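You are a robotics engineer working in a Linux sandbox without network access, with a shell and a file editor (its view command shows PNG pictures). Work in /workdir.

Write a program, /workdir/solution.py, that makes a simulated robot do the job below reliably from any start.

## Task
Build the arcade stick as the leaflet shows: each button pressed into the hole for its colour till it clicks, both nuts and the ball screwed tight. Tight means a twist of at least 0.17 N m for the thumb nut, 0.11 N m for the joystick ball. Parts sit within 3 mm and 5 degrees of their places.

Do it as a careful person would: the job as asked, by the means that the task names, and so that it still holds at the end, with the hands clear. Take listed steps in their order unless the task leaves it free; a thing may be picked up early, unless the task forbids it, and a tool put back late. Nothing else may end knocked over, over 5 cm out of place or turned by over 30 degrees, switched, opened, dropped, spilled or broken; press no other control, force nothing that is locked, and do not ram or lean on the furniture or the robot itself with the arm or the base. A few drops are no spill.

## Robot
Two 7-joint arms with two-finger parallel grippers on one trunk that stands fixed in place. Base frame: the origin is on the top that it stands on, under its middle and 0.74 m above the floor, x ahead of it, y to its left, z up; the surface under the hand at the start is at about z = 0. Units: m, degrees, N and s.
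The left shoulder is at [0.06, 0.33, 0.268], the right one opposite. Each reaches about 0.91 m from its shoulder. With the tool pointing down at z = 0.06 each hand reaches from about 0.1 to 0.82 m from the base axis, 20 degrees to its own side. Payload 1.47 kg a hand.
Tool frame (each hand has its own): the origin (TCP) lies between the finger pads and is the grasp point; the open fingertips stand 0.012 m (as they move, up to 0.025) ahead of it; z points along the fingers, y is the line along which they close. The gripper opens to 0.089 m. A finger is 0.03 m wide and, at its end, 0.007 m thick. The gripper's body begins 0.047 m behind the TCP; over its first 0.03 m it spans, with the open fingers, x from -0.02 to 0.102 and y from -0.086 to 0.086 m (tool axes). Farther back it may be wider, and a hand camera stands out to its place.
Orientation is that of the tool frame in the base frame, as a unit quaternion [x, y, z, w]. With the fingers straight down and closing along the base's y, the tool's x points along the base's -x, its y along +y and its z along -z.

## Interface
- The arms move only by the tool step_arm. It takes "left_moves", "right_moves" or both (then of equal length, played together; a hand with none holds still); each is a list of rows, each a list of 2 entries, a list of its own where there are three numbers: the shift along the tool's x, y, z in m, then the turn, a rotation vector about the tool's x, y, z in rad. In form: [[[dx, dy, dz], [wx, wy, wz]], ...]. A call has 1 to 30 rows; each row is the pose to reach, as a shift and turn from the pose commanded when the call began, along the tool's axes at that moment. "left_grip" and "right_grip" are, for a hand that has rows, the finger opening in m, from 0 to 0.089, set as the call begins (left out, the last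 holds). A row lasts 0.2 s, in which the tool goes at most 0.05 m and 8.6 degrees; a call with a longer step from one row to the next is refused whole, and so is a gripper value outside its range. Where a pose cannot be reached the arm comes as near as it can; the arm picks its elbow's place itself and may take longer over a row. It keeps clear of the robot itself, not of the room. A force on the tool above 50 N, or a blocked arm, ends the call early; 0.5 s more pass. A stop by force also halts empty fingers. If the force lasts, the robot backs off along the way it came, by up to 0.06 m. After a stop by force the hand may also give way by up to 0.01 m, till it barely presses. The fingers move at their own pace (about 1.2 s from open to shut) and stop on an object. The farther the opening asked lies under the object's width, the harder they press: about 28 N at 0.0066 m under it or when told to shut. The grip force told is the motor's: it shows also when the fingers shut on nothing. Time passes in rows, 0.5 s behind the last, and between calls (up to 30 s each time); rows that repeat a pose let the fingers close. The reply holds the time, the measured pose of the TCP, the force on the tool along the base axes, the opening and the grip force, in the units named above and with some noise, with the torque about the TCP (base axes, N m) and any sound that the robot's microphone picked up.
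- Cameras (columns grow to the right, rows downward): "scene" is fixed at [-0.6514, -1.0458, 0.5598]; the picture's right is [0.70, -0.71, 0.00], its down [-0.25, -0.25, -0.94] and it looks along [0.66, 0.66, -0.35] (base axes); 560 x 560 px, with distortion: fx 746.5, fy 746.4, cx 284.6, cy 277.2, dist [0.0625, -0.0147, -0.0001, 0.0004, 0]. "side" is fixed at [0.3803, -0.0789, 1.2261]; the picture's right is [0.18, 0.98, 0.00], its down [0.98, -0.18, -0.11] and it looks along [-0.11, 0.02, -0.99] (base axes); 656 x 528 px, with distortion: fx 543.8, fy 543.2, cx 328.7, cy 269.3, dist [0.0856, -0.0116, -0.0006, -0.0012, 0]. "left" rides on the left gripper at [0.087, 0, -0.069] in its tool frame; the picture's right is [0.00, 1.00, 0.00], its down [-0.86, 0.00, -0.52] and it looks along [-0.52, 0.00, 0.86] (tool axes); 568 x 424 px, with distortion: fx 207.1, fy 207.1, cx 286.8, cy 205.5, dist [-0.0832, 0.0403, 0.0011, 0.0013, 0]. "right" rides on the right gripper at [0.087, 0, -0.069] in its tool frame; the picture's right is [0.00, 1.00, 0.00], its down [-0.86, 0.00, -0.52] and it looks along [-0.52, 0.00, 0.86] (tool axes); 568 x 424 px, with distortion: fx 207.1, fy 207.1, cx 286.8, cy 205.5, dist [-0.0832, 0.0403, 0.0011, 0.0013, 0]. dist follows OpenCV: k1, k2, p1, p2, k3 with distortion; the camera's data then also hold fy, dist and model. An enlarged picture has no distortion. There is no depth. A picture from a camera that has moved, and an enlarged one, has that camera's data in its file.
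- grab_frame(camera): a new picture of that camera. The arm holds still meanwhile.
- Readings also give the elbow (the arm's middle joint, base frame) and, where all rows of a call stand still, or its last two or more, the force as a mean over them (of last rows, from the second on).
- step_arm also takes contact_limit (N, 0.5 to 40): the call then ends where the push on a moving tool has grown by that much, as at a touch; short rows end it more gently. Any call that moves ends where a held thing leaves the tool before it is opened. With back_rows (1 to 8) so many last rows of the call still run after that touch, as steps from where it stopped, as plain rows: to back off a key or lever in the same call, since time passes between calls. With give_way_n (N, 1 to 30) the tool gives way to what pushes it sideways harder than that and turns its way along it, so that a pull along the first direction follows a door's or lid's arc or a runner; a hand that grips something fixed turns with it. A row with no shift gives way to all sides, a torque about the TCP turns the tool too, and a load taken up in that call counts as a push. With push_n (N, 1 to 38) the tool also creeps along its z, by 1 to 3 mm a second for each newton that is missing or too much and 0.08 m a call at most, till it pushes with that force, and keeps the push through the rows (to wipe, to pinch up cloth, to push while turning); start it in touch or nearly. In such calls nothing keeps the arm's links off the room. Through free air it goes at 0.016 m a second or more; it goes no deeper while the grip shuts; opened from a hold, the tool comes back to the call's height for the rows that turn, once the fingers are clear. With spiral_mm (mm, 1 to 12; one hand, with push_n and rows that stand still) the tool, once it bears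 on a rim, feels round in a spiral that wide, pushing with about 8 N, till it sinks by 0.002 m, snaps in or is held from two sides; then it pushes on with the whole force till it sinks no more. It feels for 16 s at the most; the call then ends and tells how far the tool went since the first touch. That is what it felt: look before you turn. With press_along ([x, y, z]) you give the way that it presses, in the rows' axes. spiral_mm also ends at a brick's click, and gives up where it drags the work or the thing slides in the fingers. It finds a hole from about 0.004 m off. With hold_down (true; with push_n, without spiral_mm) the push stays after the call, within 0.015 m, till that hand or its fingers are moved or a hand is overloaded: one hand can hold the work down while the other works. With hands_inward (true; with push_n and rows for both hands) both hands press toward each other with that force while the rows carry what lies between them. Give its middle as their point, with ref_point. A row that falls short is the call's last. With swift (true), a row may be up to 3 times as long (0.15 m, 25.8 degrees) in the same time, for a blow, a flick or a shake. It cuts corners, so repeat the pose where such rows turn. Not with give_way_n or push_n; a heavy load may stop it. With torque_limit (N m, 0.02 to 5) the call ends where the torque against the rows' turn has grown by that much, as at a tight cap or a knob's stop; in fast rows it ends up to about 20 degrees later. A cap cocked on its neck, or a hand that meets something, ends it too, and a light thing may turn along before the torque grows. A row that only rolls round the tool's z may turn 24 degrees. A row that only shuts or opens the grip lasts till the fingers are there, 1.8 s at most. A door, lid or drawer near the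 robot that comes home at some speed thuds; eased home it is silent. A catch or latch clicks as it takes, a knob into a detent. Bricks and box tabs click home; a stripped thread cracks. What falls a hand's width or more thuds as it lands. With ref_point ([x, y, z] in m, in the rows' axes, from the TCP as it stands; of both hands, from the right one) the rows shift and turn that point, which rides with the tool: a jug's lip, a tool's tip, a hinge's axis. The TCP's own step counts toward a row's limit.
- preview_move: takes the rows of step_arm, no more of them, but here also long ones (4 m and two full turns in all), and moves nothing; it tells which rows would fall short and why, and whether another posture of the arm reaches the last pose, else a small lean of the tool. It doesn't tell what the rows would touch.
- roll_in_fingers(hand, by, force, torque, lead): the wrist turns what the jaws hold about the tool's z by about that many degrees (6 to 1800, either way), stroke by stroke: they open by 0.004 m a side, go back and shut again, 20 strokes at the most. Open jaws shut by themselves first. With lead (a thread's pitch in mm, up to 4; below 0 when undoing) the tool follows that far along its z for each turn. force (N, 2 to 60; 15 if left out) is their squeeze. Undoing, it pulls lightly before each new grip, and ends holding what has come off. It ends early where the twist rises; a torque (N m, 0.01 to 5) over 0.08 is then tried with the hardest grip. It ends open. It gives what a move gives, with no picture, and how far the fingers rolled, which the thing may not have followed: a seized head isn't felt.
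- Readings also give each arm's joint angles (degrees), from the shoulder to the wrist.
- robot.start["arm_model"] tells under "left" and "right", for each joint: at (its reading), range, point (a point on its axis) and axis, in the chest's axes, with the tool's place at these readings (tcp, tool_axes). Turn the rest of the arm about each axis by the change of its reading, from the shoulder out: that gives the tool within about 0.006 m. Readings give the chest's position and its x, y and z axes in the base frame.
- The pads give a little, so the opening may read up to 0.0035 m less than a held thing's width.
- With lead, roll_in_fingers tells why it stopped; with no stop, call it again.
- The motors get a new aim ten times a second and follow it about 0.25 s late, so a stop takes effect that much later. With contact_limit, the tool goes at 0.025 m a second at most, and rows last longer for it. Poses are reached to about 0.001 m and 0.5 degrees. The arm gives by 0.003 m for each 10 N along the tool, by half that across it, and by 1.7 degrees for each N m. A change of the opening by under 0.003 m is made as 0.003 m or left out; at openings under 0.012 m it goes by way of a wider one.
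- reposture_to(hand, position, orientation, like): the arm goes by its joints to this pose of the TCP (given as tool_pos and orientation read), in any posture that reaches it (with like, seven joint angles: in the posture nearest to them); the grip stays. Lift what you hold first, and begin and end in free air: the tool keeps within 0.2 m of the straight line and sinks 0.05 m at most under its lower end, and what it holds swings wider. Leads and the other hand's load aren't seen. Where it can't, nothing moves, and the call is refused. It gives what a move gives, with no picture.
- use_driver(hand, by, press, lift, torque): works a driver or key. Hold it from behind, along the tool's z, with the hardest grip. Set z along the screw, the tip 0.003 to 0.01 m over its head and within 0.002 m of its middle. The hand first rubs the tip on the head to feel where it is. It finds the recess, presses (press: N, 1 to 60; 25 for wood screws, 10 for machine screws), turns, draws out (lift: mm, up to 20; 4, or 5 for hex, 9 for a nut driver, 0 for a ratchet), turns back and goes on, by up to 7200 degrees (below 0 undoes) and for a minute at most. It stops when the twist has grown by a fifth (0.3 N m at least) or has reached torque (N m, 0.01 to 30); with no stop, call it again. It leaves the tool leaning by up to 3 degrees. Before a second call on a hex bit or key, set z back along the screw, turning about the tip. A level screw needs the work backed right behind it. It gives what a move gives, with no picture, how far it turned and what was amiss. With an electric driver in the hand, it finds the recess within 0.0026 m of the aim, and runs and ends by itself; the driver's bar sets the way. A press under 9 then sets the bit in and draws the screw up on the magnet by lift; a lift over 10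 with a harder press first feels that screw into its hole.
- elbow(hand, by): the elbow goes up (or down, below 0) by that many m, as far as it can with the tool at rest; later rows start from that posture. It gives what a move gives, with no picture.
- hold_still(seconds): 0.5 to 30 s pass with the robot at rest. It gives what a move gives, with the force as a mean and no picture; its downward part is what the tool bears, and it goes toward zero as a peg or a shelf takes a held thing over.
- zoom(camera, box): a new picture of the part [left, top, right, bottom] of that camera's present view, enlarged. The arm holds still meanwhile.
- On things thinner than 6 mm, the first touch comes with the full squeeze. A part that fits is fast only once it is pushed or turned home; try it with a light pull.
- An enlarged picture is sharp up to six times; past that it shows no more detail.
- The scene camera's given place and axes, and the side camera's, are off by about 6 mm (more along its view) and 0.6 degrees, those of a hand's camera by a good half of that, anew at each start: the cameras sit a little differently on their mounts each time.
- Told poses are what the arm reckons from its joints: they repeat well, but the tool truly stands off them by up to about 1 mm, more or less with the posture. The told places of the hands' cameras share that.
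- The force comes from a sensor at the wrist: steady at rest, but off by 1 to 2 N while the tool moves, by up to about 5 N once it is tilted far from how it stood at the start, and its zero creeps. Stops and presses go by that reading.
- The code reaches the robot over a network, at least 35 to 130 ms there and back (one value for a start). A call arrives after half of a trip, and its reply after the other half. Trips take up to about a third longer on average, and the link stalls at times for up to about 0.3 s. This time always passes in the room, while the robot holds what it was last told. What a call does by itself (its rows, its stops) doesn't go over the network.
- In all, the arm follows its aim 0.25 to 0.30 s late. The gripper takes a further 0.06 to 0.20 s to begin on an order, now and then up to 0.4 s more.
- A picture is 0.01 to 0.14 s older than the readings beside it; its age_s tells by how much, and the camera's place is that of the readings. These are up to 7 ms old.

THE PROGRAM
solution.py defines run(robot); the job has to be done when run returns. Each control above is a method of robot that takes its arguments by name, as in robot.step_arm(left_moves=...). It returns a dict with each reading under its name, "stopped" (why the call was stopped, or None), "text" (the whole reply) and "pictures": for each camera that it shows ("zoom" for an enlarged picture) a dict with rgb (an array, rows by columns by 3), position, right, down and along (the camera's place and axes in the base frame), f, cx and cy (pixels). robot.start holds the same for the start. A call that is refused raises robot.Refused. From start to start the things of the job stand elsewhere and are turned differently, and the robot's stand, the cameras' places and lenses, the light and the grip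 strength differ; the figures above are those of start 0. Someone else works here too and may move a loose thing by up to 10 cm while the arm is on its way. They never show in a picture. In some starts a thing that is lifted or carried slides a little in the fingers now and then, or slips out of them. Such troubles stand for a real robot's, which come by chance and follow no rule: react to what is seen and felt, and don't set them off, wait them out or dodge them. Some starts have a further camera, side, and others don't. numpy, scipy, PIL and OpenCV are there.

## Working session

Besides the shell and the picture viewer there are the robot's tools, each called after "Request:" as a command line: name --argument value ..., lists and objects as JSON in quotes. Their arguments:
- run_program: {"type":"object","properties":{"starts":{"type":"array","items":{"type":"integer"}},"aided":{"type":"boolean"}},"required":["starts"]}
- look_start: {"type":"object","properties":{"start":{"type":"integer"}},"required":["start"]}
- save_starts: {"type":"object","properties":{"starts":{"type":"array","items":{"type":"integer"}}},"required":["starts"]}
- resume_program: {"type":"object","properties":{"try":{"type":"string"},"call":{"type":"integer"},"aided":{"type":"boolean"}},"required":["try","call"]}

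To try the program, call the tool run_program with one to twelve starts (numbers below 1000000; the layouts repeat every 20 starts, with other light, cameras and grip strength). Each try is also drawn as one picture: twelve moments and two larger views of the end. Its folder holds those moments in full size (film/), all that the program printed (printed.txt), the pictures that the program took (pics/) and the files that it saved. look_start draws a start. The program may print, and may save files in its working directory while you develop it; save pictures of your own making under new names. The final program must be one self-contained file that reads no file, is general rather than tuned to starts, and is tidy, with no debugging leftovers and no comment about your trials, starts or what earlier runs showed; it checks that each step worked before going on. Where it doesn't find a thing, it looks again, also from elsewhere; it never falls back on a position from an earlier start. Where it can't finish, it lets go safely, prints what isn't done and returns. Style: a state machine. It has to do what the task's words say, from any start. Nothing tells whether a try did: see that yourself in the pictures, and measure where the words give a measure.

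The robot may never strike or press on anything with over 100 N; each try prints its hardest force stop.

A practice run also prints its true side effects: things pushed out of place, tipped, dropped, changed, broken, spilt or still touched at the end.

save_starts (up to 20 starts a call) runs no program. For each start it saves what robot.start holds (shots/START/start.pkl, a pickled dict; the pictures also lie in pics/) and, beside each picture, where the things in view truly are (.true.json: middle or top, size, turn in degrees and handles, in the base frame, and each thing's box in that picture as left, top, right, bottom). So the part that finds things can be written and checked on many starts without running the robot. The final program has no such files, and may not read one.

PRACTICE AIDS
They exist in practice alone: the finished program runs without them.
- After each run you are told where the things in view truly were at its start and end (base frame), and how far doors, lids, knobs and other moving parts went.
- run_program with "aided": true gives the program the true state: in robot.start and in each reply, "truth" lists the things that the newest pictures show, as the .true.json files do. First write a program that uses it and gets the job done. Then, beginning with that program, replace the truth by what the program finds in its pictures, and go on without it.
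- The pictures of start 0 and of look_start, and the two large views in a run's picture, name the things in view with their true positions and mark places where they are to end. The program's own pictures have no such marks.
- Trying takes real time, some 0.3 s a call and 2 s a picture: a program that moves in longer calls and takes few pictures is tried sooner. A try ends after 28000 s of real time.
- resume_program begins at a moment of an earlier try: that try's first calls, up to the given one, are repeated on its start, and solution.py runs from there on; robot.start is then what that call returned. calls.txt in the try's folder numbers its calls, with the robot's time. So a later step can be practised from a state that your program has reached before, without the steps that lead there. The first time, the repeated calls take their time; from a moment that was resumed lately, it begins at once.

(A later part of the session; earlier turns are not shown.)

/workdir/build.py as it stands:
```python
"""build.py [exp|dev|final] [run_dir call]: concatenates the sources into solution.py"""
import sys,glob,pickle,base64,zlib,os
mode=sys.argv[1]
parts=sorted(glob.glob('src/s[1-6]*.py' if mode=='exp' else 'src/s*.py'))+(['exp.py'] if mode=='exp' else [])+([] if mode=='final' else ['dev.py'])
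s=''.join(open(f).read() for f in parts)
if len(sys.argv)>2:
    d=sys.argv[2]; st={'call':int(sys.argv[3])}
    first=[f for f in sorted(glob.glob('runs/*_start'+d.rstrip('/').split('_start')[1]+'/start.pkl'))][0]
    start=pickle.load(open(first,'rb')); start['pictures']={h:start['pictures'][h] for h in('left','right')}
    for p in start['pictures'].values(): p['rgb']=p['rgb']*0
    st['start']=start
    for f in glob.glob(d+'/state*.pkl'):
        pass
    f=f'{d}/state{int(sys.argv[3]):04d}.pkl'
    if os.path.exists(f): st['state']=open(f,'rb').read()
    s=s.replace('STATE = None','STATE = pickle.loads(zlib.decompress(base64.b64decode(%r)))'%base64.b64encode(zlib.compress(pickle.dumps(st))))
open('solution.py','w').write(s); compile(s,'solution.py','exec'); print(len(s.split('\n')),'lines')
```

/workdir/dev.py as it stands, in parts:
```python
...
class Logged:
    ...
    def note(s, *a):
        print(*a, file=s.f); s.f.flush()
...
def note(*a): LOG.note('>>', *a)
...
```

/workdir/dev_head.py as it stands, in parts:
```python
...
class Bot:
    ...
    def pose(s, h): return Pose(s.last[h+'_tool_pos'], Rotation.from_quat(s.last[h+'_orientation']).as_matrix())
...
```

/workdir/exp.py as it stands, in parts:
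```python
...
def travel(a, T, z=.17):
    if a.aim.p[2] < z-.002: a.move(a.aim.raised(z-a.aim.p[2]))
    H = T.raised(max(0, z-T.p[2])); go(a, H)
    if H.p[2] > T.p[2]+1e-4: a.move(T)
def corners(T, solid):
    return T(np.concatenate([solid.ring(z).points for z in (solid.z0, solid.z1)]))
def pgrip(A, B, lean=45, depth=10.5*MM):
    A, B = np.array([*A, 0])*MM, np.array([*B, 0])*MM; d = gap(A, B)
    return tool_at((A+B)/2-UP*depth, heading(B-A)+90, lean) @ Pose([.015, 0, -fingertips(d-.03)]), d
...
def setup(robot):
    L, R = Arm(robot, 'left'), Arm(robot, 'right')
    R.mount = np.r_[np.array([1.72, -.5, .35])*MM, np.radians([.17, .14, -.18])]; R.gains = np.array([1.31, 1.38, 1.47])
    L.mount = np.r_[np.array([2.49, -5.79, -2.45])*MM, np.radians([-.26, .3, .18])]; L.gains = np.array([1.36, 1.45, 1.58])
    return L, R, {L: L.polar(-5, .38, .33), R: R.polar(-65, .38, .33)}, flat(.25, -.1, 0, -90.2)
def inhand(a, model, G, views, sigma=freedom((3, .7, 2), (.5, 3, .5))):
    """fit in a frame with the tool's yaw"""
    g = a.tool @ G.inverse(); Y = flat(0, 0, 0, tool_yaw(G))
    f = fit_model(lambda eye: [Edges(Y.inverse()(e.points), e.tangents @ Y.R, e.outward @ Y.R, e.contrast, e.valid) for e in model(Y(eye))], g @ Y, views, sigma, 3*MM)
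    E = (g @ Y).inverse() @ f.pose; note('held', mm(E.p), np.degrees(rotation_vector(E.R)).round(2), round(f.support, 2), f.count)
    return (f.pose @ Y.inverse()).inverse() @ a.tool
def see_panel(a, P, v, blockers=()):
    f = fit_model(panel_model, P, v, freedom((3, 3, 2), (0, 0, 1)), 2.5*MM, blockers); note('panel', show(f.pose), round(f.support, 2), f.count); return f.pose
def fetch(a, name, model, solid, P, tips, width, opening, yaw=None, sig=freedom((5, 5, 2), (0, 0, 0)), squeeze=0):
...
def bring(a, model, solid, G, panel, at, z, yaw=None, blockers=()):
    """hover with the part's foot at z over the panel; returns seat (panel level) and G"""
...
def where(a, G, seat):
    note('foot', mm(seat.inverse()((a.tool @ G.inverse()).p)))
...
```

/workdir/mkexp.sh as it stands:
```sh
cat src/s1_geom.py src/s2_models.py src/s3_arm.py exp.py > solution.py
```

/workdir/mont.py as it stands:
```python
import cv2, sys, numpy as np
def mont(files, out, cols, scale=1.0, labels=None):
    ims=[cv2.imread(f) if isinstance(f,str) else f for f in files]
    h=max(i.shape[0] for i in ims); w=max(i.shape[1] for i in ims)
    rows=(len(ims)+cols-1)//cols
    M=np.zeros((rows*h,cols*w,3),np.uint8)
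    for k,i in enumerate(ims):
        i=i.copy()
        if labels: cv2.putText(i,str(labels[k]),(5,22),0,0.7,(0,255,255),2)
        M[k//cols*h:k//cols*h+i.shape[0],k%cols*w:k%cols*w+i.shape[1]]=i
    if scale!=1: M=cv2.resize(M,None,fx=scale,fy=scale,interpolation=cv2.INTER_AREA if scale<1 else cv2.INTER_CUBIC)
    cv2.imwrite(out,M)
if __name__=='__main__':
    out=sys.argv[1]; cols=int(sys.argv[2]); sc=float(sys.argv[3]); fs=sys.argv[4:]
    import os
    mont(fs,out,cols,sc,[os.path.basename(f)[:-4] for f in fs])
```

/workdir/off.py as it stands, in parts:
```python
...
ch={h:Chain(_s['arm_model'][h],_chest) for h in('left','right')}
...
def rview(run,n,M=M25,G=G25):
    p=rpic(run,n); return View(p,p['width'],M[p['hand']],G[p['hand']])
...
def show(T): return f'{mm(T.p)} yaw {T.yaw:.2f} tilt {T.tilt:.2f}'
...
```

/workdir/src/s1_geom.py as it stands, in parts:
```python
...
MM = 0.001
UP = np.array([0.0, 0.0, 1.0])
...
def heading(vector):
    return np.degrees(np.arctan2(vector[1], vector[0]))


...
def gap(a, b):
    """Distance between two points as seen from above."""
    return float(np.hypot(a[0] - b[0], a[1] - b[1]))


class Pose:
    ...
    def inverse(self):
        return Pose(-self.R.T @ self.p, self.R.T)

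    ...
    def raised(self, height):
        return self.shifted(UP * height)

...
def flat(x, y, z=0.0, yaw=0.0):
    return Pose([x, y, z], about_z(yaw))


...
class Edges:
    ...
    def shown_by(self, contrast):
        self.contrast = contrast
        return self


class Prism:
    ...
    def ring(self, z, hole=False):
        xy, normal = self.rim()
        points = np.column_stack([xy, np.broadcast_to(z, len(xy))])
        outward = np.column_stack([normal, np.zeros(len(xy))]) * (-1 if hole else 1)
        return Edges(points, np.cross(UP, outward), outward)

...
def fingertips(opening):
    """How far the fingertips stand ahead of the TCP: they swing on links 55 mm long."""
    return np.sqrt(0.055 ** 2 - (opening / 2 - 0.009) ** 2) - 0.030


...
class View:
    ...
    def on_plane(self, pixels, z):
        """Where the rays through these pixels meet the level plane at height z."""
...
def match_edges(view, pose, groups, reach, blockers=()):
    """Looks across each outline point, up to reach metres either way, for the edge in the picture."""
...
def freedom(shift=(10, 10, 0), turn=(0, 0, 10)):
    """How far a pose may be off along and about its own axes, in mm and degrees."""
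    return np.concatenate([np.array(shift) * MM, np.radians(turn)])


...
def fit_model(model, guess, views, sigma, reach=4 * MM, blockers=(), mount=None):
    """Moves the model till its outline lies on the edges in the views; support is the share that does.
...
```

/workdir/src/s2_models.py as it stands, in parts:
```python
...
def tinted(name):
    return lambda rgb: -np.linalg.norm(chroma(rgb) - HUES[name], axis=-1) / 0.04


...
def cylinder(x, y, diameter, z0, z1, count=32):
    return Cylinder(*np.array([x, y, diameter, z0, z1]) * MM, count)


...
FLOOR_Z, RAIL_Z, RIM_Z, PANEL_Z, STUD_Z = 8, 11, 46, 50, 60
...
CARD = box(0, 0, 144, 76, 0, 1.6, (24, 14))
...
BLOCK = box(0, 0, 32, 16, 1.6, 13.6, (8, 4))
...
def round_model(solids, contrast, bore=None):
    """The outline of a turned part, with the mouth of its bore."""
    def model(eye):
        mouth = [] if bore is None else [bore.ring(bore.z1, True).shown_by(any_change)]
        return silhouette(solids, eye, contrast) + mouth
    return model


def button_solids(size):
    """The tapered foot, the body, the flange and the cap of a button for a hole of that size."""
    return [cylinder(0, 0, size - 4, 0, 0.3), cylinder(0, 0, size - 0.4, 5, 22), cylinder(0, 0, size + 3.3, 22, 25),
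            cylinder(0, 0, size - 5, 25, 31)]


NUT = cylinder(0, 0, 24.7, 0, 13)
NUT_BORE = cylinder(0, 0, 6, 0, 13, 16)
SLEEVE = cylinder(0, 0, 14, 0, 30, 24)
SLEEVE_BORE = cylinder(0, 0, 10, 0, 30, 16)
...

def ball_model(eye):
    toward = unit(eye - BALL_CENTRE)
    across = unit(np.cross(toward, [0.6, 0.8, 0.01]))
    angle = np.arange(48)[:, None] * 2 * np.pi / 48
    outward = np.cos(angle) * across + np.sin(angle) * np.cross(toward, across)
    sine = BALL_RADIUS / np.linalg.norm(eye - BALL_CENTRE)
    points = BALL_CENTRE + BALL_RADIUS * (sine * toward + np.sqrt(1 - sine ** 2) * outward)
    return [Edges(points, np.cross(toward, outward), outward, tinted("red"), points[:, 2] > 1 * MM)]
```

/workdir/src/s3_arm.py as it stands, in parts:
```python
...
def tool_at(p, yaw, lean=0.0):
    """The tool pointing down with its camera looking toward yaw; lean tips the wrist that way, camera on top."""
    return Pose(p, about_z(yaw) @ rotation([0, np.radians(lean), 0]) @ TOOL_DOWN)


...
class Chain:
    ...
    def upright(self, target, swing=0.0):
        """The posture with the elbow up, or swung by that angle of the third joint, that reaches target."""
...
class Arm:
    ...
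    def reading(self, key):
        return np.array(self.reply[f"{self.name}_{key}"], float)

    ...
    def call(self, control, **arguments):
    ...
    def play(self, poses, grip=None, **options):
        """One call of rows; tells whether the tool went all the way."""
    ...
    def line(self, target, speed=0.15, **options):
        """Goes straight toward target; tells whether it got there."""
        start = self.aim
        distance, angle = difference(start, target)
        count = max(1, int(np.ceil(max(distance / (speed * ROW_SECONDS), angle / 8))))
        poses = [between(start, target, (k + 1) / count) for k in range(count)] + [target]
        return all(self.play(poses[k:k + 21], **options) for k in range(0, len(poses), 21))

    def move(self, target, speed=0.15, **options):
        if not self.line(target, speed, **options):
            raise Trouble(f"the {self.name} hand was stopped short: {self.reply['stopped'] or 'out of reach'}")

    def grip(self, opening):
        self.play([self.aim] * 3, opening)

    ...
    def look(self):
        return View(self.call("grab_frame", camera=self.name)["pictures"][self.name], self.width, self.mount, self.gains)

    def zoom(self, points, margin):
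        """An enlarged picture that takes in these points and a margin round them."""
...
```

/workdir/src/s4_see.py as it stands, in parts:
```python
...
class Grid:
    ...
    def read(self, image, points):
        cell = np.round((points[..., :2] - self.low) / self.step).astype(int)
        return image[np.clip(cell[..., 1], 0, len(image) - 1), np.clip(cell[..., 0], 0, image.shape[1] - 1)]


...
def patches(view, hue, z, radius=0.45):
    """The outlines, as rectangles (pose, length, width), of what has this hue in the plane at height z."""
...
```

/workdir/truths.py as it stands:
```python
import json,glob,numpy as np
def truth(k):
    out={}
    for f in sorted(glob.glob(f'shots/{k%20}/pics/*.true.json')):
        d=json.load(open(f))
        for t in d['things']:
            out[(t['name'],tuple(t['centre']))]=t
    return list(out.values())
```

```bash
cd /workdir && cut -c1-260 runs/013_start25/log.txt | head -70; d=runs/013_start25; python3 mont.py my/a.png 4 0.75 $d/p0*.png
```

```text
#67 99s grab_frame right
#68 99s zoom right
>> held [-0.5   0.77  2.61] [ 0.09 -0.23 -0.03] 0.82 74
>> case [ 250.39 -100.69    0.46] yaw -90.17 tilt 0.00 0.8391608391608392 120
#69 104s step r  p 243.6,-14.7,65.0 q 46,-2,13,150,1,32,134 F 0.2,-0.2,-1.5 Tz 0.01 w 53.9/27 
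#70 106s step r  p 243.4,-14.7,62.7 q 46,-1,14,150,1,31,150 F 0.3,-0.1,-1.1 Tz -0.01 w 53.9/28 
#71 106s grab_frame right
#72 106s zoom right
>> case [ 2.4961e+02 -9.9950e+01  2.3000e-01] yaw -90.31 tilt 0.00 0.8527131782945736 110
#73 107s step r {'contact_limit': 6} p 242.7,-13.9,48.3 q 46,1,14,150,-0,28,150 F 0.0,-0.2,0.1 Tz -0.01 w 53.9/28 stopped in row 2 (right hand): the force on the tool changed by as much as was asked; the commanded pose now lies on the row's line, as far along 
>> foot [0.52 0.26 0.71]
#74 107s grab_frame right
#75 109s step r {'right_grip': 0.066} p 242.7,-13.9,48.3 q 46,1,14,150,-0,28,150 F 0.3,-0.1,-0.1 Tz 0.00 w 66.4/0 
#76 110s step r  p 242.5,-14.1,148.5 q 46,-14,14,145,5,48,146 F 0.1,0.0,-0.4 Tz -0.01 w 66.4/0 
#77 110s grab_frame right
#78 112s step r {'right_grip': 0.071} p 242.5,-14.1,148.4 q 46,-14,14,145,5,48,146 F 0.4,-0.3,-0.4 Tz 0.00 w 71.6/0 
#79 113s step r  p 242.4,-13.7,200.3 q 45,-19,14,140,5,58,146 F 0.0,0.0,0.0 Tz 0.00 w 71.6/0 
#80 120s repo r  p 247.3,-124.5,200.3 q 27,-10,-4,137,28,89,-148 F -0.1,0.0,-0.4 Tz -0.01 w 71.6/0 
#81 121s step r  p 247.6,-124.7,136.2 q 28,-2,-4,141,29,80,-153 F 0.1,-0.3,-0.5 Tz -0.03 w 71.6/0 
#82 121s grab_frame right
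>> case [ 2.5047e+02 -1.0084e+02 -5.0000e-02] yaw -90.24 tilt 0.00 0.9672131147540983 118
#83 123s step r  p 247.5,-124.8,200.2 q 27,-10,-4,137,28,89,-148 F 0.5,-0.1,-0.3 Tz 0.00 w 71.6/0 
#84 124s repo r  p 221.6,186.9,199.8 q 53,18,3,106,48,69,-118 F -0.2,-0.6,-0.6 Tz -0.09 w 71.6/0 
#85 126s step r  p 221.6,186.4,93.3 q 52,28,5,110,52,59,-128 F 0.0,-0.1,0.1 Tz -0.01 w 71.6/0 
#86 126s grab_frame right
>> panel [228.13 210.29  28.  ] yaw -100.36 tilt 0.00 0.9344262295081968
#87 127s step r  p 221.7,186.5,58.6 q 54,32,4,109,54,57,-132 F -0.1,-0.2,-0.6 Tz -0.04 w 71.6/0 
#88 128s step r {'contact_limit': 6} p 221.1,186.3,43.6 q 54,34,5,109,54,56,-133 F 0.2,0.0,-0.4 Tz 0.01 w 71.6/0 
#89 130s step r {'right_grip': 0.0} p 221.0,186.7,45.2 q 53,34,5,109,54,56,-133 F -1.0,-1.5,3.0 Tz 0.05 w 53.6/27 
#90 132s step r  p 221.2,185.8,123.7 q 52,25,5,109,50,62,-126 F 0.1,-0.2,-2.2 Tz -0.01 w 53.6/27 
#91 132s grab_frame right
>> held [-0.01  1.62 -1.22] yaw 0.55 tilt 0.55 0.9572192513368984
#92 137s step r  p 245.8,-125.5,124.7 q 32,-1,-8,142,30,78,-154 F -0.2,0.0,-2.1 Tz -0.02 w 53.1/27 
#93 137s grab_frame right
>> held [ 0.02  1.33 -1.09] yaw 0.52 tilt 0.52 0.9408602150537635
#94 139s step r  p 246.3,-125.5,82.9 q 32,5,-7,143,32,72,-158 F 0.0,-0.6,-2.0 Tz -0.06 w 53.1/27 
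#95 139s grab_frame right
>> held [ 0.11  1.42 -1.16] yaw 0.56 tilt 0.68 0.9139784946236559
#96 140s step r  p 246.2,-125.4,80.8 q 32,6,-7,143,32,71,-158 F 0.1,-0.6,-1.8 Tz -0.05 w 53.1/27 
#97 141s step r {'contact_limit': 5} p 246.4,-125.5,67.3 q 32,8,-7,143,33,70,-159 F 0.4,-0.5,0.0 Tz -0.01 w 53.1/27 stopped in row 2 (right hand): the force on the tool changed by as much as was asked; the commanded pose now lies on the row's line, as far alon
>> foot [ 0.11 -0.03  0.12]
#98 141s grab_frame right
>> held [ 0.11  1.22 -1.23] yaw 0.49 tilt 0.78 0.91005291005291
#99 143s step r {'right_grip': 0.068} p 246.4,-125.5,67.3 q 32,8,-7,143,33,70,-159 F 0.3,-0.1,0.0 Tz 0.00 w 67.6/0 
#100 144s step r  p 246.1,-125.2,116.9 q 31,0,-7,142,30,77,-154 F 0.0,-0.3,-0.1 Tz -0.05 w 67.6/0 
#101 144s grab_frame right
>> panel [ 250.05 -100.97   49.93] yaw -90.40 tilt 0.00 0.94 218
#102 146s step r  p 246.5,-125.5,170.3 q 30,-7,-7,139,28,85,-150 F 0.0,-0.3,-0.5 Tz -0.04 w 67.6/0 
#103 149s repo r  p 220.0,-675.2,330.1 q -66,-19,0,120,0,80,-0 F 0.0,0.0,0.1 Tz 0.00 w 67.6/0 
#104 151s step l {'left_grip': 0.045} p 438.7,296.9,330.1 q 5,-19,-0,119,-0,80,0 F 0.3,-0.3,-0.2 Tz 0.00 w 44.7/0 
#105 153s repo l  p 484.0,0.3,169.8 q 38,16,0,107,0,57,-0 F 0.2,0.0,-0.1 Tz 0.00 w 44.7/0 
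#106 155s step l  p 483.5,-1.1,116.9 q 37,20,1,110,0,50,0 F 0.1,-0.1,-0.1 Tz 0.00 w 44.7/0 
#107 155s grab_frame left
#108 155s zoom left
>> nut [ 4.8471e+02 -1.0500e+00 -4.0000e-02] yaw 142.03 tilt 0.00 0.57 34
#109 157s step l  p 484.5,-1.4,62.1 q 37,26,1,112,-0,42,0 F 0.1,-0.2,-0.1 Tz 0.00 w 44.7/0 
#110 157s zoom left
>> nut [ 4.8505e+02 -8.1000e-01  6.0000e-02] yaw 142.03 tilt 0.00 0.55 33
#111 159s step l {'contact_limit': 8} p 485.2,-0.6,27.5 q 37,30,1,112,-0,38,0 F 0.2,-0.2,0.1 Tz 0.00 w 44.7/0 
#112 161s step l {'left_grip': 0.0} p 485.1,-0.5,27.3 q 37,30,1,112,-0,38,0 F 0.1,-0.1,0.2 Tz 0.00 w 23.2/28 
#113 162s step l  p 484.9,-0.5,67.4 q 37,25,1,112,-0,43,0 F 0.1,-0.3,-0.2 Tz 0.00 w 0.0/12 stopped in row 3 (left hand): the held thing left the tool; the commanded pose is now the measured one stopped in row 3 (left hand): the held thing left the tool; the co
Traceback (most recent call last):
  File "solution.py", line 988, in run
    try: _run(r)
         ~~~~^^^
  File "solution.py", line 940, in run
    G = fetch(a, 'nut', model, NUT, flat(.484, -.001), 2, 24.5, 45)
  File "solution.py", line 897, in fetch
    a.move(P @ G, contact_limit=8); a.grip(squeeze); a.move(a.aim.raised(.04)); z = a.zoom(corners(a.tool @ G.inverse(), solid), 10*MM)
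                                                     ~~~~~~^^^^^^^^^^^^^^^^^^^
```

View /workdir/my/a.png

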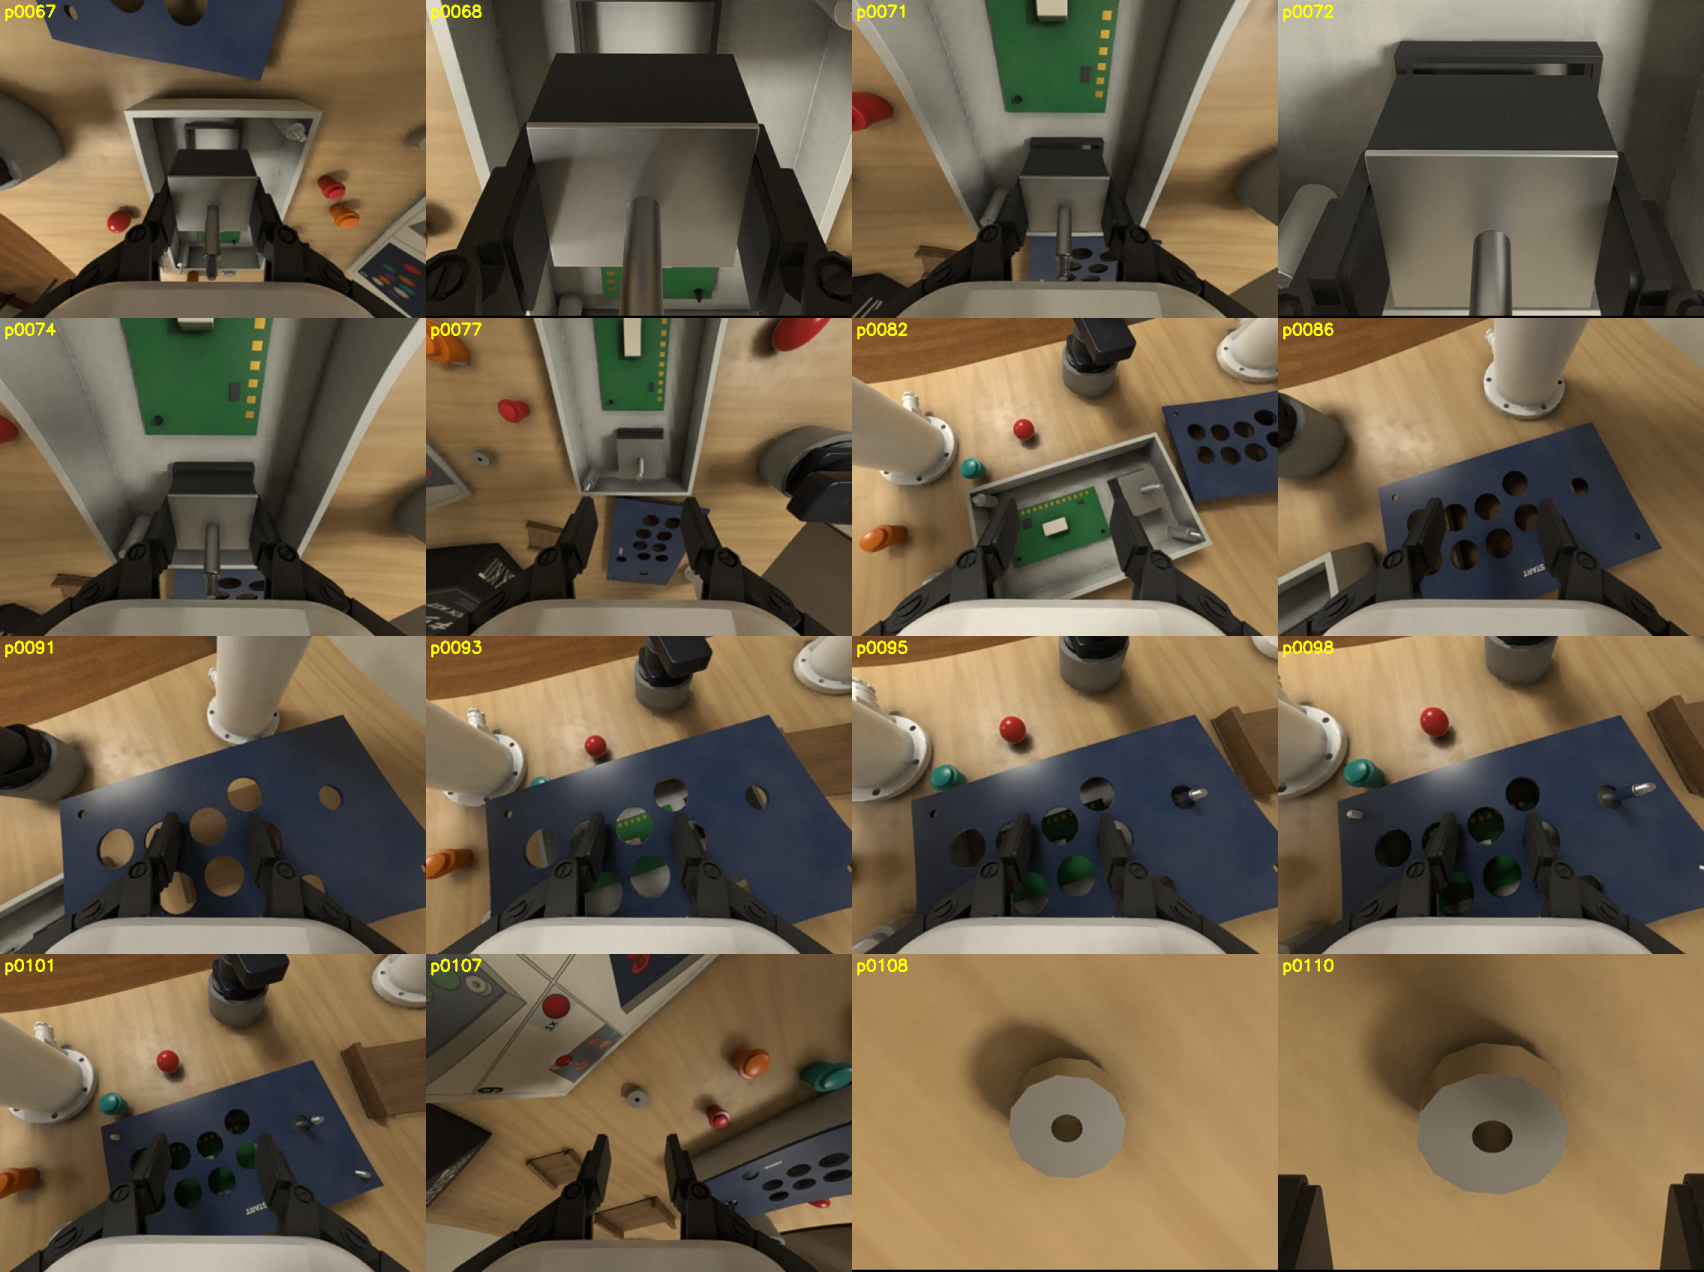

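```bash
cd /workdir && grep '#113' runs/013_start25/log.txt | cut -c1-900; python3 - <<'E'
s=open('src/s2_models.py').read()
s=s.replace('''NUT_BORE = cylinder(0, 0, 6, 0, 13, 16)
''','''NUT_BORE = cylinder(0, 0, 6.6, 0, 13, 16)
''').replace("NUT = cylinder(0, 0, 24.7, 0, 13)","NUT = cylinder(0, 0, 24.7, 0, 13, 50)")
s=s.replace('''def ball_model(eye):''','''def nut_model(eye):
    """Only its top shows: its sides mirror the table."""
    return [NUT.ring(NUT.z1).shown_by(any_change), NUT_BORE.ring(NUT.z1, True).shown_by(any_change)]


def ball_model(eye):''')
open('src/s2_models.py','w').write(s)
E
cat > t1.py <<'E'
exec(open('off.py').read())
r='013_start25'
for n in (108,110):
    v=rview(r,n); f=fit_model(nut_model,flat(.484,-.001,0,0),[v],freedom((5,5,5),(0,0,0)),3*MM); print('  ',n,show(f.pose),round(f.support,2))
    m=match_edges(v,f.pose,nut_model(f.pose.inverse()(v.pose.p)),1.2*MM); P=v.on_plane(m.pixels,f.pose.p[2]+.013)-f.pose.p; rr=np.hypot(P[:,0],P[:,1])*2e3; print(rr[:50].mean(),rr[:50].min(),rr[:50].max(),rr[50:].mean())
E
python3 t1.py
cat > exp1.py <<'E'
def run(robot):
    L, R, park, case = setup(robot)
    a = L; P = flat(.4847, -.001, 0, 142)
    for tips in (2, 2, 2, 1, 1, 3, 3, 2, 2):
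        G = tool_at(UP*(tips*MM+fingertips(.024)), 0)
        a.line((P @ G).raised(.04), grip=.045); v = a.look()
        c = [p for p, l, w in patches(v, 'grey', .013) if gap(p.p, P.p) < .08 and l < .04]
        if c: P = flat(*c[0].p[:2], 0, 142)
        a.line((P @ G).raised(.04))
        f = fit_model(nut_model, P, [a.zoom(corners(P, NUT), 10*MM)], freedom((5, 5, 2), (0, 0, 0))); P = f.pose
        a.line((P @ G).raised(.012)); ok = a.line(P @ G, contact_limit=8); a.grip(0); w = a.width; F = a.reading('ft_force')
        held = a.line(a.aim.raised(.04)); print(tips, show(P), f.support, ok, w, F, held, a.width)
        if held:
            inhand(a, nut_model, G, [a.zoom(corners(a.tool @ G.inverse(), NUT), 10*MM)]); a.line((P @ G).raised(.004)); a.line(P @ G, contact_limit=3)
        a.grip(.045)
E
cat exph.py exp1.py > exp.py; python3 build.py exp runs/013_start25 110
```

```text
#113 162s step l  p 484.9,-0.5,67.4 q 37,25,1,112,-0,43,0 F 0.1,-0.3,-0.2 Tz 0.00 w 0.0/12 stopped in row 3 (left hand): the held thing left the tool; the commanded pose is now the measured one stopped in row 3 (left hand): the held thing left the tool; the commanded pose is now the measured one
   108 [484.4   -0.71  -0.73] yaw 0.00 tilt 0.00 1.0
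24.722988194295123 24.4044451439059 25.18109014829353 6.633601261653718
   110 [484.66  -0.41  -0.52] yaw 0.00 tilt 0.00 1.0
24.726491512244984 24.39475195698835 25.270851571411388 6.6614980372950425
978 lines
```

Request:
resume_program --try "013_start25" --call 110

```text
start 25: the program ran to its end; ended at 265 s after 108 calls; force stops 0; side effects: none; picture: runs/014_start25/film.png
truly, at the start (base frame, m): circuit board middle [0.448, 0.173, 0.018], turned 166.0 degrees; joystick unit middle [0.407, 0.025, 0.039], turned 130.0 degrees; button panel middle [0.226, 0.211, 0.026], turned -100.0 degrees; shaft sleeve middle [0.502, -0.367, 0.015], turned -168.0 degrees; dust washer middle [0.404, -0.475, 0.019], turned -90.0 degrees; thumb nut middle [0.156, -0.484, 0.007], turned 28.0 degrees; thumb nut middle [0.484, -0.001, 0.007], turned -60.0 degrees; orange arcade button middle [0.445, -0.131, 0.015], turned 175.0 degrees; teal arcade button middle [0.375, -0.195, 0.015], turned -122.0 degrees; white arcade button middle [0.274, -0.311, 0.015], turned 132.0 degrees; purple arcade button middle [0.234, -0.59, 0.015], turned 36.0 degrees; teal arcade button middle [0.13, -0.239, 0.015], turned 89.0 degrees; purple arcade button middle [0.469, -0.296, 0.015], turned 174.0 degrees; orange arcade button middle [0.19, -0.375, 0.015], turned 162.0 degrees; white arcade button middle [-0.009, -0.427, 0.015], turned 128.0 degrees; start button middle [0.4, -0.071, 0.015], turned 77.0 degrees
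truly, at the end (base frame, m): circuit board middle [0.249, -0.14, 0.018], turned -90.0 degrees; joystick unit middle [0.242, -0.015, 0.047], turned 0.0 degrees; button panel middle [0.226, 0.21, 0.026], turned -104.0 degrees; shaft sleeve middle [0.502, -0.367, 0.015], turned -168.0 degrees; dust washer middle [0.404, -0.475, 0.019], turned -90.0 degrees; thumb nut middle [0.156, -0.484, 0.007], turned 28.0 degrees; thumb nut middle [0.483, -0.006, 0.007], turned -60.0 degrees; orange arcade button middle [0.445, -0.131, 0.015], turned 175.0 degrees; teal arcade button middle [0.375, -0.195, 0.015], turned -122.0 degrees; white arcade button middle [0.274, -0.311, 0.015], turned 132.0 degrees; purple arcade button middle [0.234, -0.59, 0.015], turned 36.0 degrees; teal arcade button middle [0.13, -0.239, 0.015], turned 89.0 degrees; purple arcade button middle [0.469, -0.296, 0.015], turned 174.0 degrees; orange arcade button middle [0.19, -0.375, 0.015], turned 162.0 degrees; white arcade button middle [-0.009, -0.427, 0.015], turned 128.0 degrees; start button middle [0.4, -0.071, 0.015], turned 77.0 degrees
2 [ 4.844e+02 -6.600e-01 -1.800e-01] yaw 142.00 tilt 0.00 1.0 True 0.0232 [ 0.  -0.2  0.1] True 0.0232
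2 [ 4.847e+02 -1.740e+00 -4.300e-01] yaw 142.00 tilt 0.00 1.0 True 0.0232 [ 0.1 -0.1  0.3] True 0.0232
2 [ 4.8431e+02 -2.1100e+00 -2.0000e-01] yaw 142.00 tilt 0.00 1.0 True 0.0232 [0.1 0.1 0. ] True 0.0232
1 [ 4.8415e+02 -2.3200e+00 -4.7000e-01] yaw 142.00 tilt 0.00 1.0 True 0.0232 [ 0.2 -0.3  0.1] True 0.0232
1 [ 4.8418e+02 -2.9300e+00 -4.5000e-01] yaw 142.00 tilt 0.00 1.0 True 0.0232 [ 0.  -0.2 -0.1] True 0.0232
3 [ 4.841e+02 -3.540e+00 -4.800e-01] yaw 142.00 tilt 0.00 1.0 True 0.0232 [ 0.  -0.1  0.4] True 0.0232
3 [ 4.8383e+02 -3.8100e+00 -4.3000e-01] yaw 142.00 tilt 0.00 1.0 True 0.0232 [ 0.3 -0.3  0.2] True 0.0232
2 [483.67  -4.23  -0.52] yaw 142.00 tilt 0.00 1.0 True 0.0232 [ 0.1 -0.1  0. ] True 0.0232
2 [ 4.8334e+02 -4.8100e+00 -4.7000e-01] yaw 142.00 tilt 0.00 1.0 True 0.0232 [ 0.  -0.1  0. ] True 0.0232
```

```bash
cd /workdir && sed -n '84,112p' runs/014_start25/calls.txt | cut -c1-200; grep '>>' runs/014_start25/log.txt
```

```text
84 124.1 s reposture_to
85 125.7 s step_arm
86 125.8 s grab_frame
87 127.0 s step_arm
88 128.4 s step_arm
89 130.2 s step_arm
90 131.8 s step_arm
91 131.9 s grab_frame
92 136.0 s step_arm
93 136.1 s grab_frame
94 137.9 s step_arm
95 138.0 s grab_frame
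96 139.1 s step_arm
97 140.7 s step_arm
98 140.8 s grab_frame
99 143.2 s step_arm
100 144.5 s step_arm
101 144.5 s grab_frame
102 145.8 s step_arm
103 149.6 s reposture_to
104 151.2 s step_arm
105 153.4 s reposture_to
106 155.4 s step_arm
107 155.5 s grab_frame
108 155.6 s zoom
109 156.8 s step_arm
110 156.9 s zoom
111 157.9 s step_arm
112 158.0 s grab_frame
>> held [ 0.11 -0.05 -0.49] [ 0.05 -0.22  0.  ] 1.0 56
>> held [ 0.94  0.29 -0.4 ] [-0.2  -0.74 -0.  ] 0.97 56
>> held [ 0.29  0.14 -0.64] [ 0.01 -0.58  0.  ] 1.0 56
>> held [ 0.32  0.35 -0.4 ] [ 0.06 -0.56  0.  ] 1.0 56
>> held [ 0.27  0.2  -0.83] [ 0.08 -0.69  0.  ] 0.98 55
>> held [ 0.83  0.4  -0.15] [ 0.22 -0.55  0.  ] 1.0 56
>> held [ 0.34  0.22 -0.12] [ 0.08 -1.01  0.  ] 1.0 56
>> held [ 0.76  0.38 -0.18] [ 0.02 -0.66  0.  ] 1.0 56
>> held [0.34 0.24 0.  ] [ 0.04 -0.78  0.  ] 1.0 56
```

View /workdir/runs/014_start25/film.png

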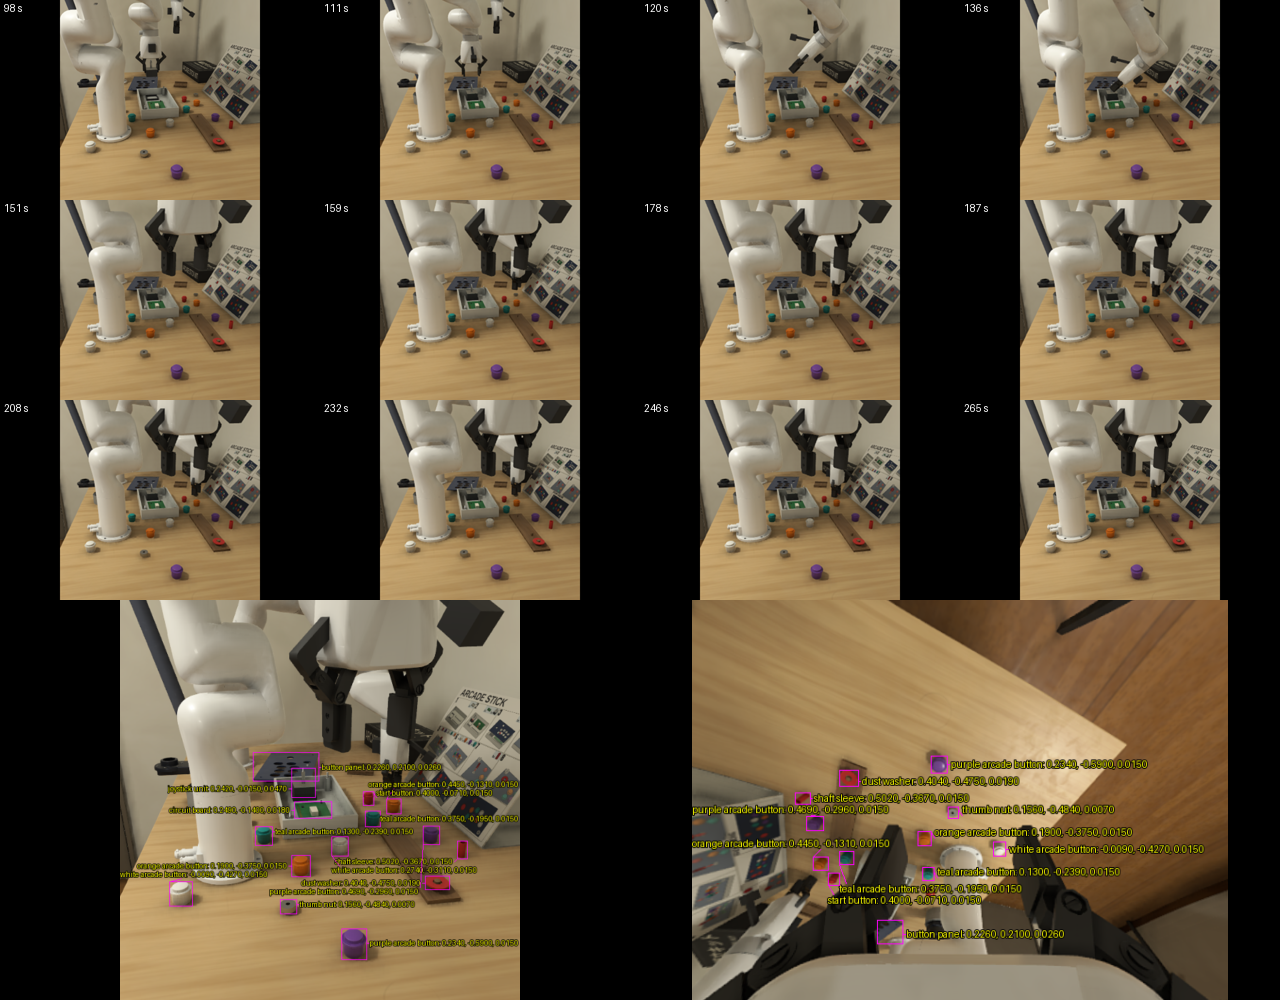

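```bash
cd /workdir && cat >> exph.py <<'E'
def pick(a, name, model, solid, P, tips, width, opening, hue, hz, **k):
    for _ in range(3):
        try: return fetch(a, name, model, solid, P, tips, width, opening, **k)
        except Trouble as e:
            note('TROUBLE', str(e)[:100]); a.line(a.aim.raised(.06), grip=.06)
            c = [p for p, l, w in patches(a.look(), hue, hz*MM) if gap(p.p, P.p) < .08 and l < .06]
            if c: P = flat(*min(c, key=lambda p: gap(p.p, P.p)).p[:2], P.p[2])
def roll(a, **k):
    r = a.call('roll_in_fingers', hand=a.name, **k); a.aim = a.tool; return r
E
cat > exp1.py <<'E'
def run(robot):
    L, R, park, case = setup(robot)
    travel(L, park[L]); a = R
    board = (case @ flat(.04, 0, RAIL_Z*MM), [CARD, BLOCK])
    P = flat(.228, .21, .028, -102); G, d = pgrip((-15, 5), (61, -20)); goal = flat(.2505, -.1008, .05, -90.24)
    a.grip(d-.009); travel(a, (P @ G).raised(.05), .2)
    for _ in range(3):
        f = fit_model(panel_model, P, [a.look()], freedom((8, 8, 5), (0, 0, 5)), 10*MM); note('panel', show(f.pose), f.support); P = f.pose
        a.move((P @ G).raised(.015)); a.move(P @ G, contact_limit=6); a.grip(0)
        if a.line(a.aim.raised(.08), .06): break
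        a.line((P @ G).raised(.05), grip=d-.009)
    def held():
        v = a.look(); f = fit_model(panel_model, a.tool @ G.inverse(), [v], freedom((4, 4, 4), (4, 4, 3))); G2 = f.pose.inverse() @ a.tool
        note('held', show(G @ G2.inverse()), f.support); return G2
    G2 = held(); a.move((goal @ G2).raised(.058), .1); G2 = held(); a.move((goal @ G2).raised(.016), .05); G2 = held(); a.move((goal @ G2).raised(.014), .05)
    a.line((goal @ G2).raised(-.004), contact_limit=5); where(a, G2, goal)
    a.grip(d-.012); a.move(a.aim.raised(.05)); panel = see_panel(a, goal, [a.look()])
    travel(a, park[a])
    for a, P, at in ((L, flat(.483, -.005), (122, -62)), (R, flat(.156, -.484), (-122, 62))):
        G = pick(a, 'nut', nut_model, NUT, P, 2, 24, 45, 'grey', 13)
        seat, G = bring(a, nut_model, NUT, G, panel, at, .014)
        a.move(seat.raised(.012) @ G); a.line(seat @ G, contact_limit=4); where(a, G, seat); a.zoom(corners(seat, NUT), 15*MM)
        for k in range(3):
            r = roll(a, by=1800, torque=.25, lead=1); where(a, G, seat); a.zoom(corners(seat, NUT), 15*MM)
            if 'twist' in r['text'] or 'tight' in r['text']: break
        a.grip(.04); a.move(a.aim.raised(.04)); a.zoom(corners(seat, NUT), 15*MM); travel(a, park[a])
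    a = R; S = button_solids(30); model = round_model(S, tinted('orange')); solid = cylinder(0, 0, 33.4, 0, 31)
    G = pick(a, 'button', model, solid, flat(.445, -.131), 26, 24, 45, 'orange', 25)
    seat, G = bring(a, model, solid, G, panel, (61, 20), .004, yaw=180)
    a.move(seat.raised(.002) @ G); a.line(seat.raised(-.024) @ G, contact_limit=4); where(a, G, seat); a.zoom(corners(seat, solid), 15*MM)
    for n in (10, 18, 26, 36):
        a.play([a.aim]*3, push_n=n); where(a, G, seat)
    a.zoom(corners(seat, solid), 15*MM); a.grip(.03); a.move(a.aim.raised(.04)); a.zoom(corners(seat, solid), 15*MM)
E
cat exph.py exp1.py > exp.py; python3 build.py exp runs/014_start25 218
```

```text
1005 lines
```

Request:
resume_program --try "014_start25" --call 218

```text
start 25: the program ran to its end; ended at 313 s after 35 calls; force stops 0; side effects: ak nut1 is still touched; picture: runs/015_start25/film.png
truly, at the start (base frame, m): circuit board middle [0.448, 0.173, 0.018], turned 166.0 degrees; joystick unit middle [0.407, 0.025, 0.039], turned 130.0 degrees; button panel middle [0.226, 0.211, 0.026], turned -100.0 degrees; shaft sleeve middle [0.502, -0.367, 0.015], turned -168.0 degrees; dust washer middle [0.404, -0.475, 0.019], turned -90.0 degrees; thumb nut middle [0.156, -0.484, 0.007], turned 28.0 degrees; thumb nut middle [0.484, -0.001, 0.007], turned -60.0 degrees; orange arcade button middle [0.445, -0.131, 0.015], turned 175.0 degrees; teal arcade button middle [0.375, -0.195, 0.015], turned -122.0 degrees; white arcade button middle [0.274, -0.311, 0.015], turned 132.0 degrees; purple arcade button middle [0.234, -0.59, 0.015], turned 36.0 degrees; teal arcade button middle [0.13, -0.239, 0.015], turned 89.0 degrees; purple arcade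 button middle [0.469, -0.296, 0.015], turned 174.0 degrees; orange arcade button middle [0.19, -0.375, 0.015], turned 162.0 degrees; white arcade button middle [-0.009, -0.427, 0.015], turned 128.0 degrees; start button middle [0.4, -0.071, 0.015], turned 77.0 degrees
truly, at the end (base frame, m): circuit board middle [0.249, -0.14, 0.018], turned -90.0 degrees; joystick unit middle [0.242, -0.015, 0.047], turned 0.0 degrees; button panel middle [0.249, -0.1, 0.048], turned -90.0 degrees; shaft sleeve middle [0.502, -0.367, 0.015], turned -168.0 degrees; dust washer middle [0.404, -0.475, 0.019], turned -90.0 degrees; thumb nut middle [0.156, -0.484, 0.007], turned 28.0 degrees; thumb nut middle [0.483, -0.007, 0.15], turned -61.0 degrees; orange arcade button middle [0.445, -0.131, 0.015], turned 175.0 degrees; teal arcade button middle [0.375, -0.195, 0.015], turned -122.0 degrees; white arcade button middle [0.274, -0.311, 0.015], turned 132.0 degrees; purple arcade button middle [0.234, -0.59, 0.015], turned 36.0 degrees; teal arcade button middle [0.13, -0.239, 0.015], turned 89.0 degrees; purple arcade button middle [0.469, -0.296, 0.015], turned 174.0 degrees; orange arcade button middle [0.19, -0.375, 0.015], turned 162.0 degrees; white arcade button middle [-0.009, -0.427, 0.015], turned 128.0 degrees; start button middle [0.4, -0.071, 0.015], turned 77.0 degrees
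^^^^^^^^^^^
  File "solution.py", line 907, in bring
    travel(a, flat(*p, yaw).raised(z+.03) @ G); v = a.look(); H = a.tool @ G.inverse()
    ~~~~~~^^^^^^^^^^^^^^^^^^^^^^^^^^^^^^^^^^^^
  File "solution.py", line 870, in travel
    H = T.raised(max(0, z-T.p[2])); go(a, H)
                                    ~~^^^^^^
  File "solution.py", line 867, in go
    a.reposture(T, a.chain.upright(T) if like is None else like)
    ~~~~~~~~~~~^^^^^^^^^^^^^^^^^^^^^^^^^^^^^^^^^^^^^^^^^^^^^^^^^
  File "solution.py", line 731, in reposture
    reply = self.call("reposture_to", hand=self.name, position=target.p.tolist(),
                      orientation=Rotation.from_matrix(target.R).as_quat().tolist(), like=posture.tolist())
  File "solution.py", line 696, in call
    raise Trouble(f"{control} was refused: {refusal}")
<run_path>.Trouble: reposture_to was refused: it found no way there; nothing moved
```

```bash
cd /workdir && cut -c1-200 runs/015_start25/log.txt | grep -v '^ ' | tail -22; cat > t1.py <<'E'
exec(open('off.py').read())
c=ch['left']; p=np.array([.188,-.222,.17]); az=heading(p-c.shoulder); print(az,c.upright(tool_at(p,az+180)))
print(c.limits, c.points)
E
python3 t1.py; grep -h -i "no way\|refus" runs/0*/log.txt runs/0*/printed.txt | cut -c1-200 | sort | uniq -c
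```

```text
#243 304s step l  p 482.6,-4.5,116.9 q 38,20,1,110,-0,50,0 F 0.2,-0.1,-0.4 Tz 0.00 w 45.2/0 
#244 304s grab_frame left
#245 304s zoom left
>> nut [482.97  -5.38  -0.51] yaw 141.63 tilt 0.00 1.0 66
#246 305s step l  p 483.0,-5.8,61.4 q 37,26,1,112,-0,42,0 F 0.1,-0.2,-0.3 Tz -0.01 w 45.2/0 
#247 305s zoom left
>> nut [ 4.8316e+02 -5.6000e+00 -3.7000e-01] yaw 141.63 tilt 0.00 1.0 66
#248 308s step l {'contact_limit': 8} p 483.0,-5.4,26.2 q 37,30,1,112,-1,38,0 F 0.4,-0.3,-0.1 Tz -0.01 w 45.2/0 
#249 310s step l {'left_grip': 0.0} p 483.0,-5.3,26.1 q 37,30,1,112,-1,38,0 F 0.3,-0.1,-0.1 Tz -0.01 w 23.2/28 
#250 311s step l  p 483.3,-5.7,66.7 q 37,25,1,111,-1,43,0 F 0.2,-0.1,-0.6 Tz 0.00 w 23.2/28 
#251 311s zoom left
>> held [ 0.89  0.19 -0.1 ] [-0.04 -0.59 -0.  ] 1.0 56
#252 312s step l  p 483.2,-6.1,169.6 q 37,16,2,106,-1,58,0 F 0.0,-0.2,-0.5 Tz -0.01 w 23.2/28 
#253 reposture_to left REFUSED it found no way there; nothing moved
Traceback (most recent call last):
Refused: it found no way there; nothing moved

During handling of the above exception, another exception occurred:

Traceback (most recent call last):
<run_path>.Trouble: reposture_to was refused: it found no way there; nothing moved

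-76.94964009984704 [76.92938033 21.22624212  0.         98.98450625  0.00336779 59.77612311  0.00503784]
[[-175.  175.]
 [-116.  118.]
 [-175.  175.]
 [  -3.  181.]
 [-175.  175.]
 [ -95.  178.]
 [-175.  175.]] [[0.060032   0.330076   0.2679    ]
 [0.060032   0.330076   0.2679    ]
 [0.1393286  0.32154428 0.5499    ]
 [0.17981612 0.29032808 0.5375    ]
 [0.4661374  0.09341352 0.5877    ]
 [0.4661374  0.09341352 0.5877    ]
 [0.5274194  0.048389   0.4907    ]]
      2     raise Trouble(f"{control} was refused: {refusal}")
      1 #253 reposture_to left REFUSED it found no way there; nothing moved
      1 0.109 30 refused it found no way there; nothing moved
      1 0.109 60 refused it found no way there; nothing moved
      2 <run_path>.Trouble: reposture_to was refused: it found no way there; nothing moved
      1 Refused: it found no way there; nothing moved
```

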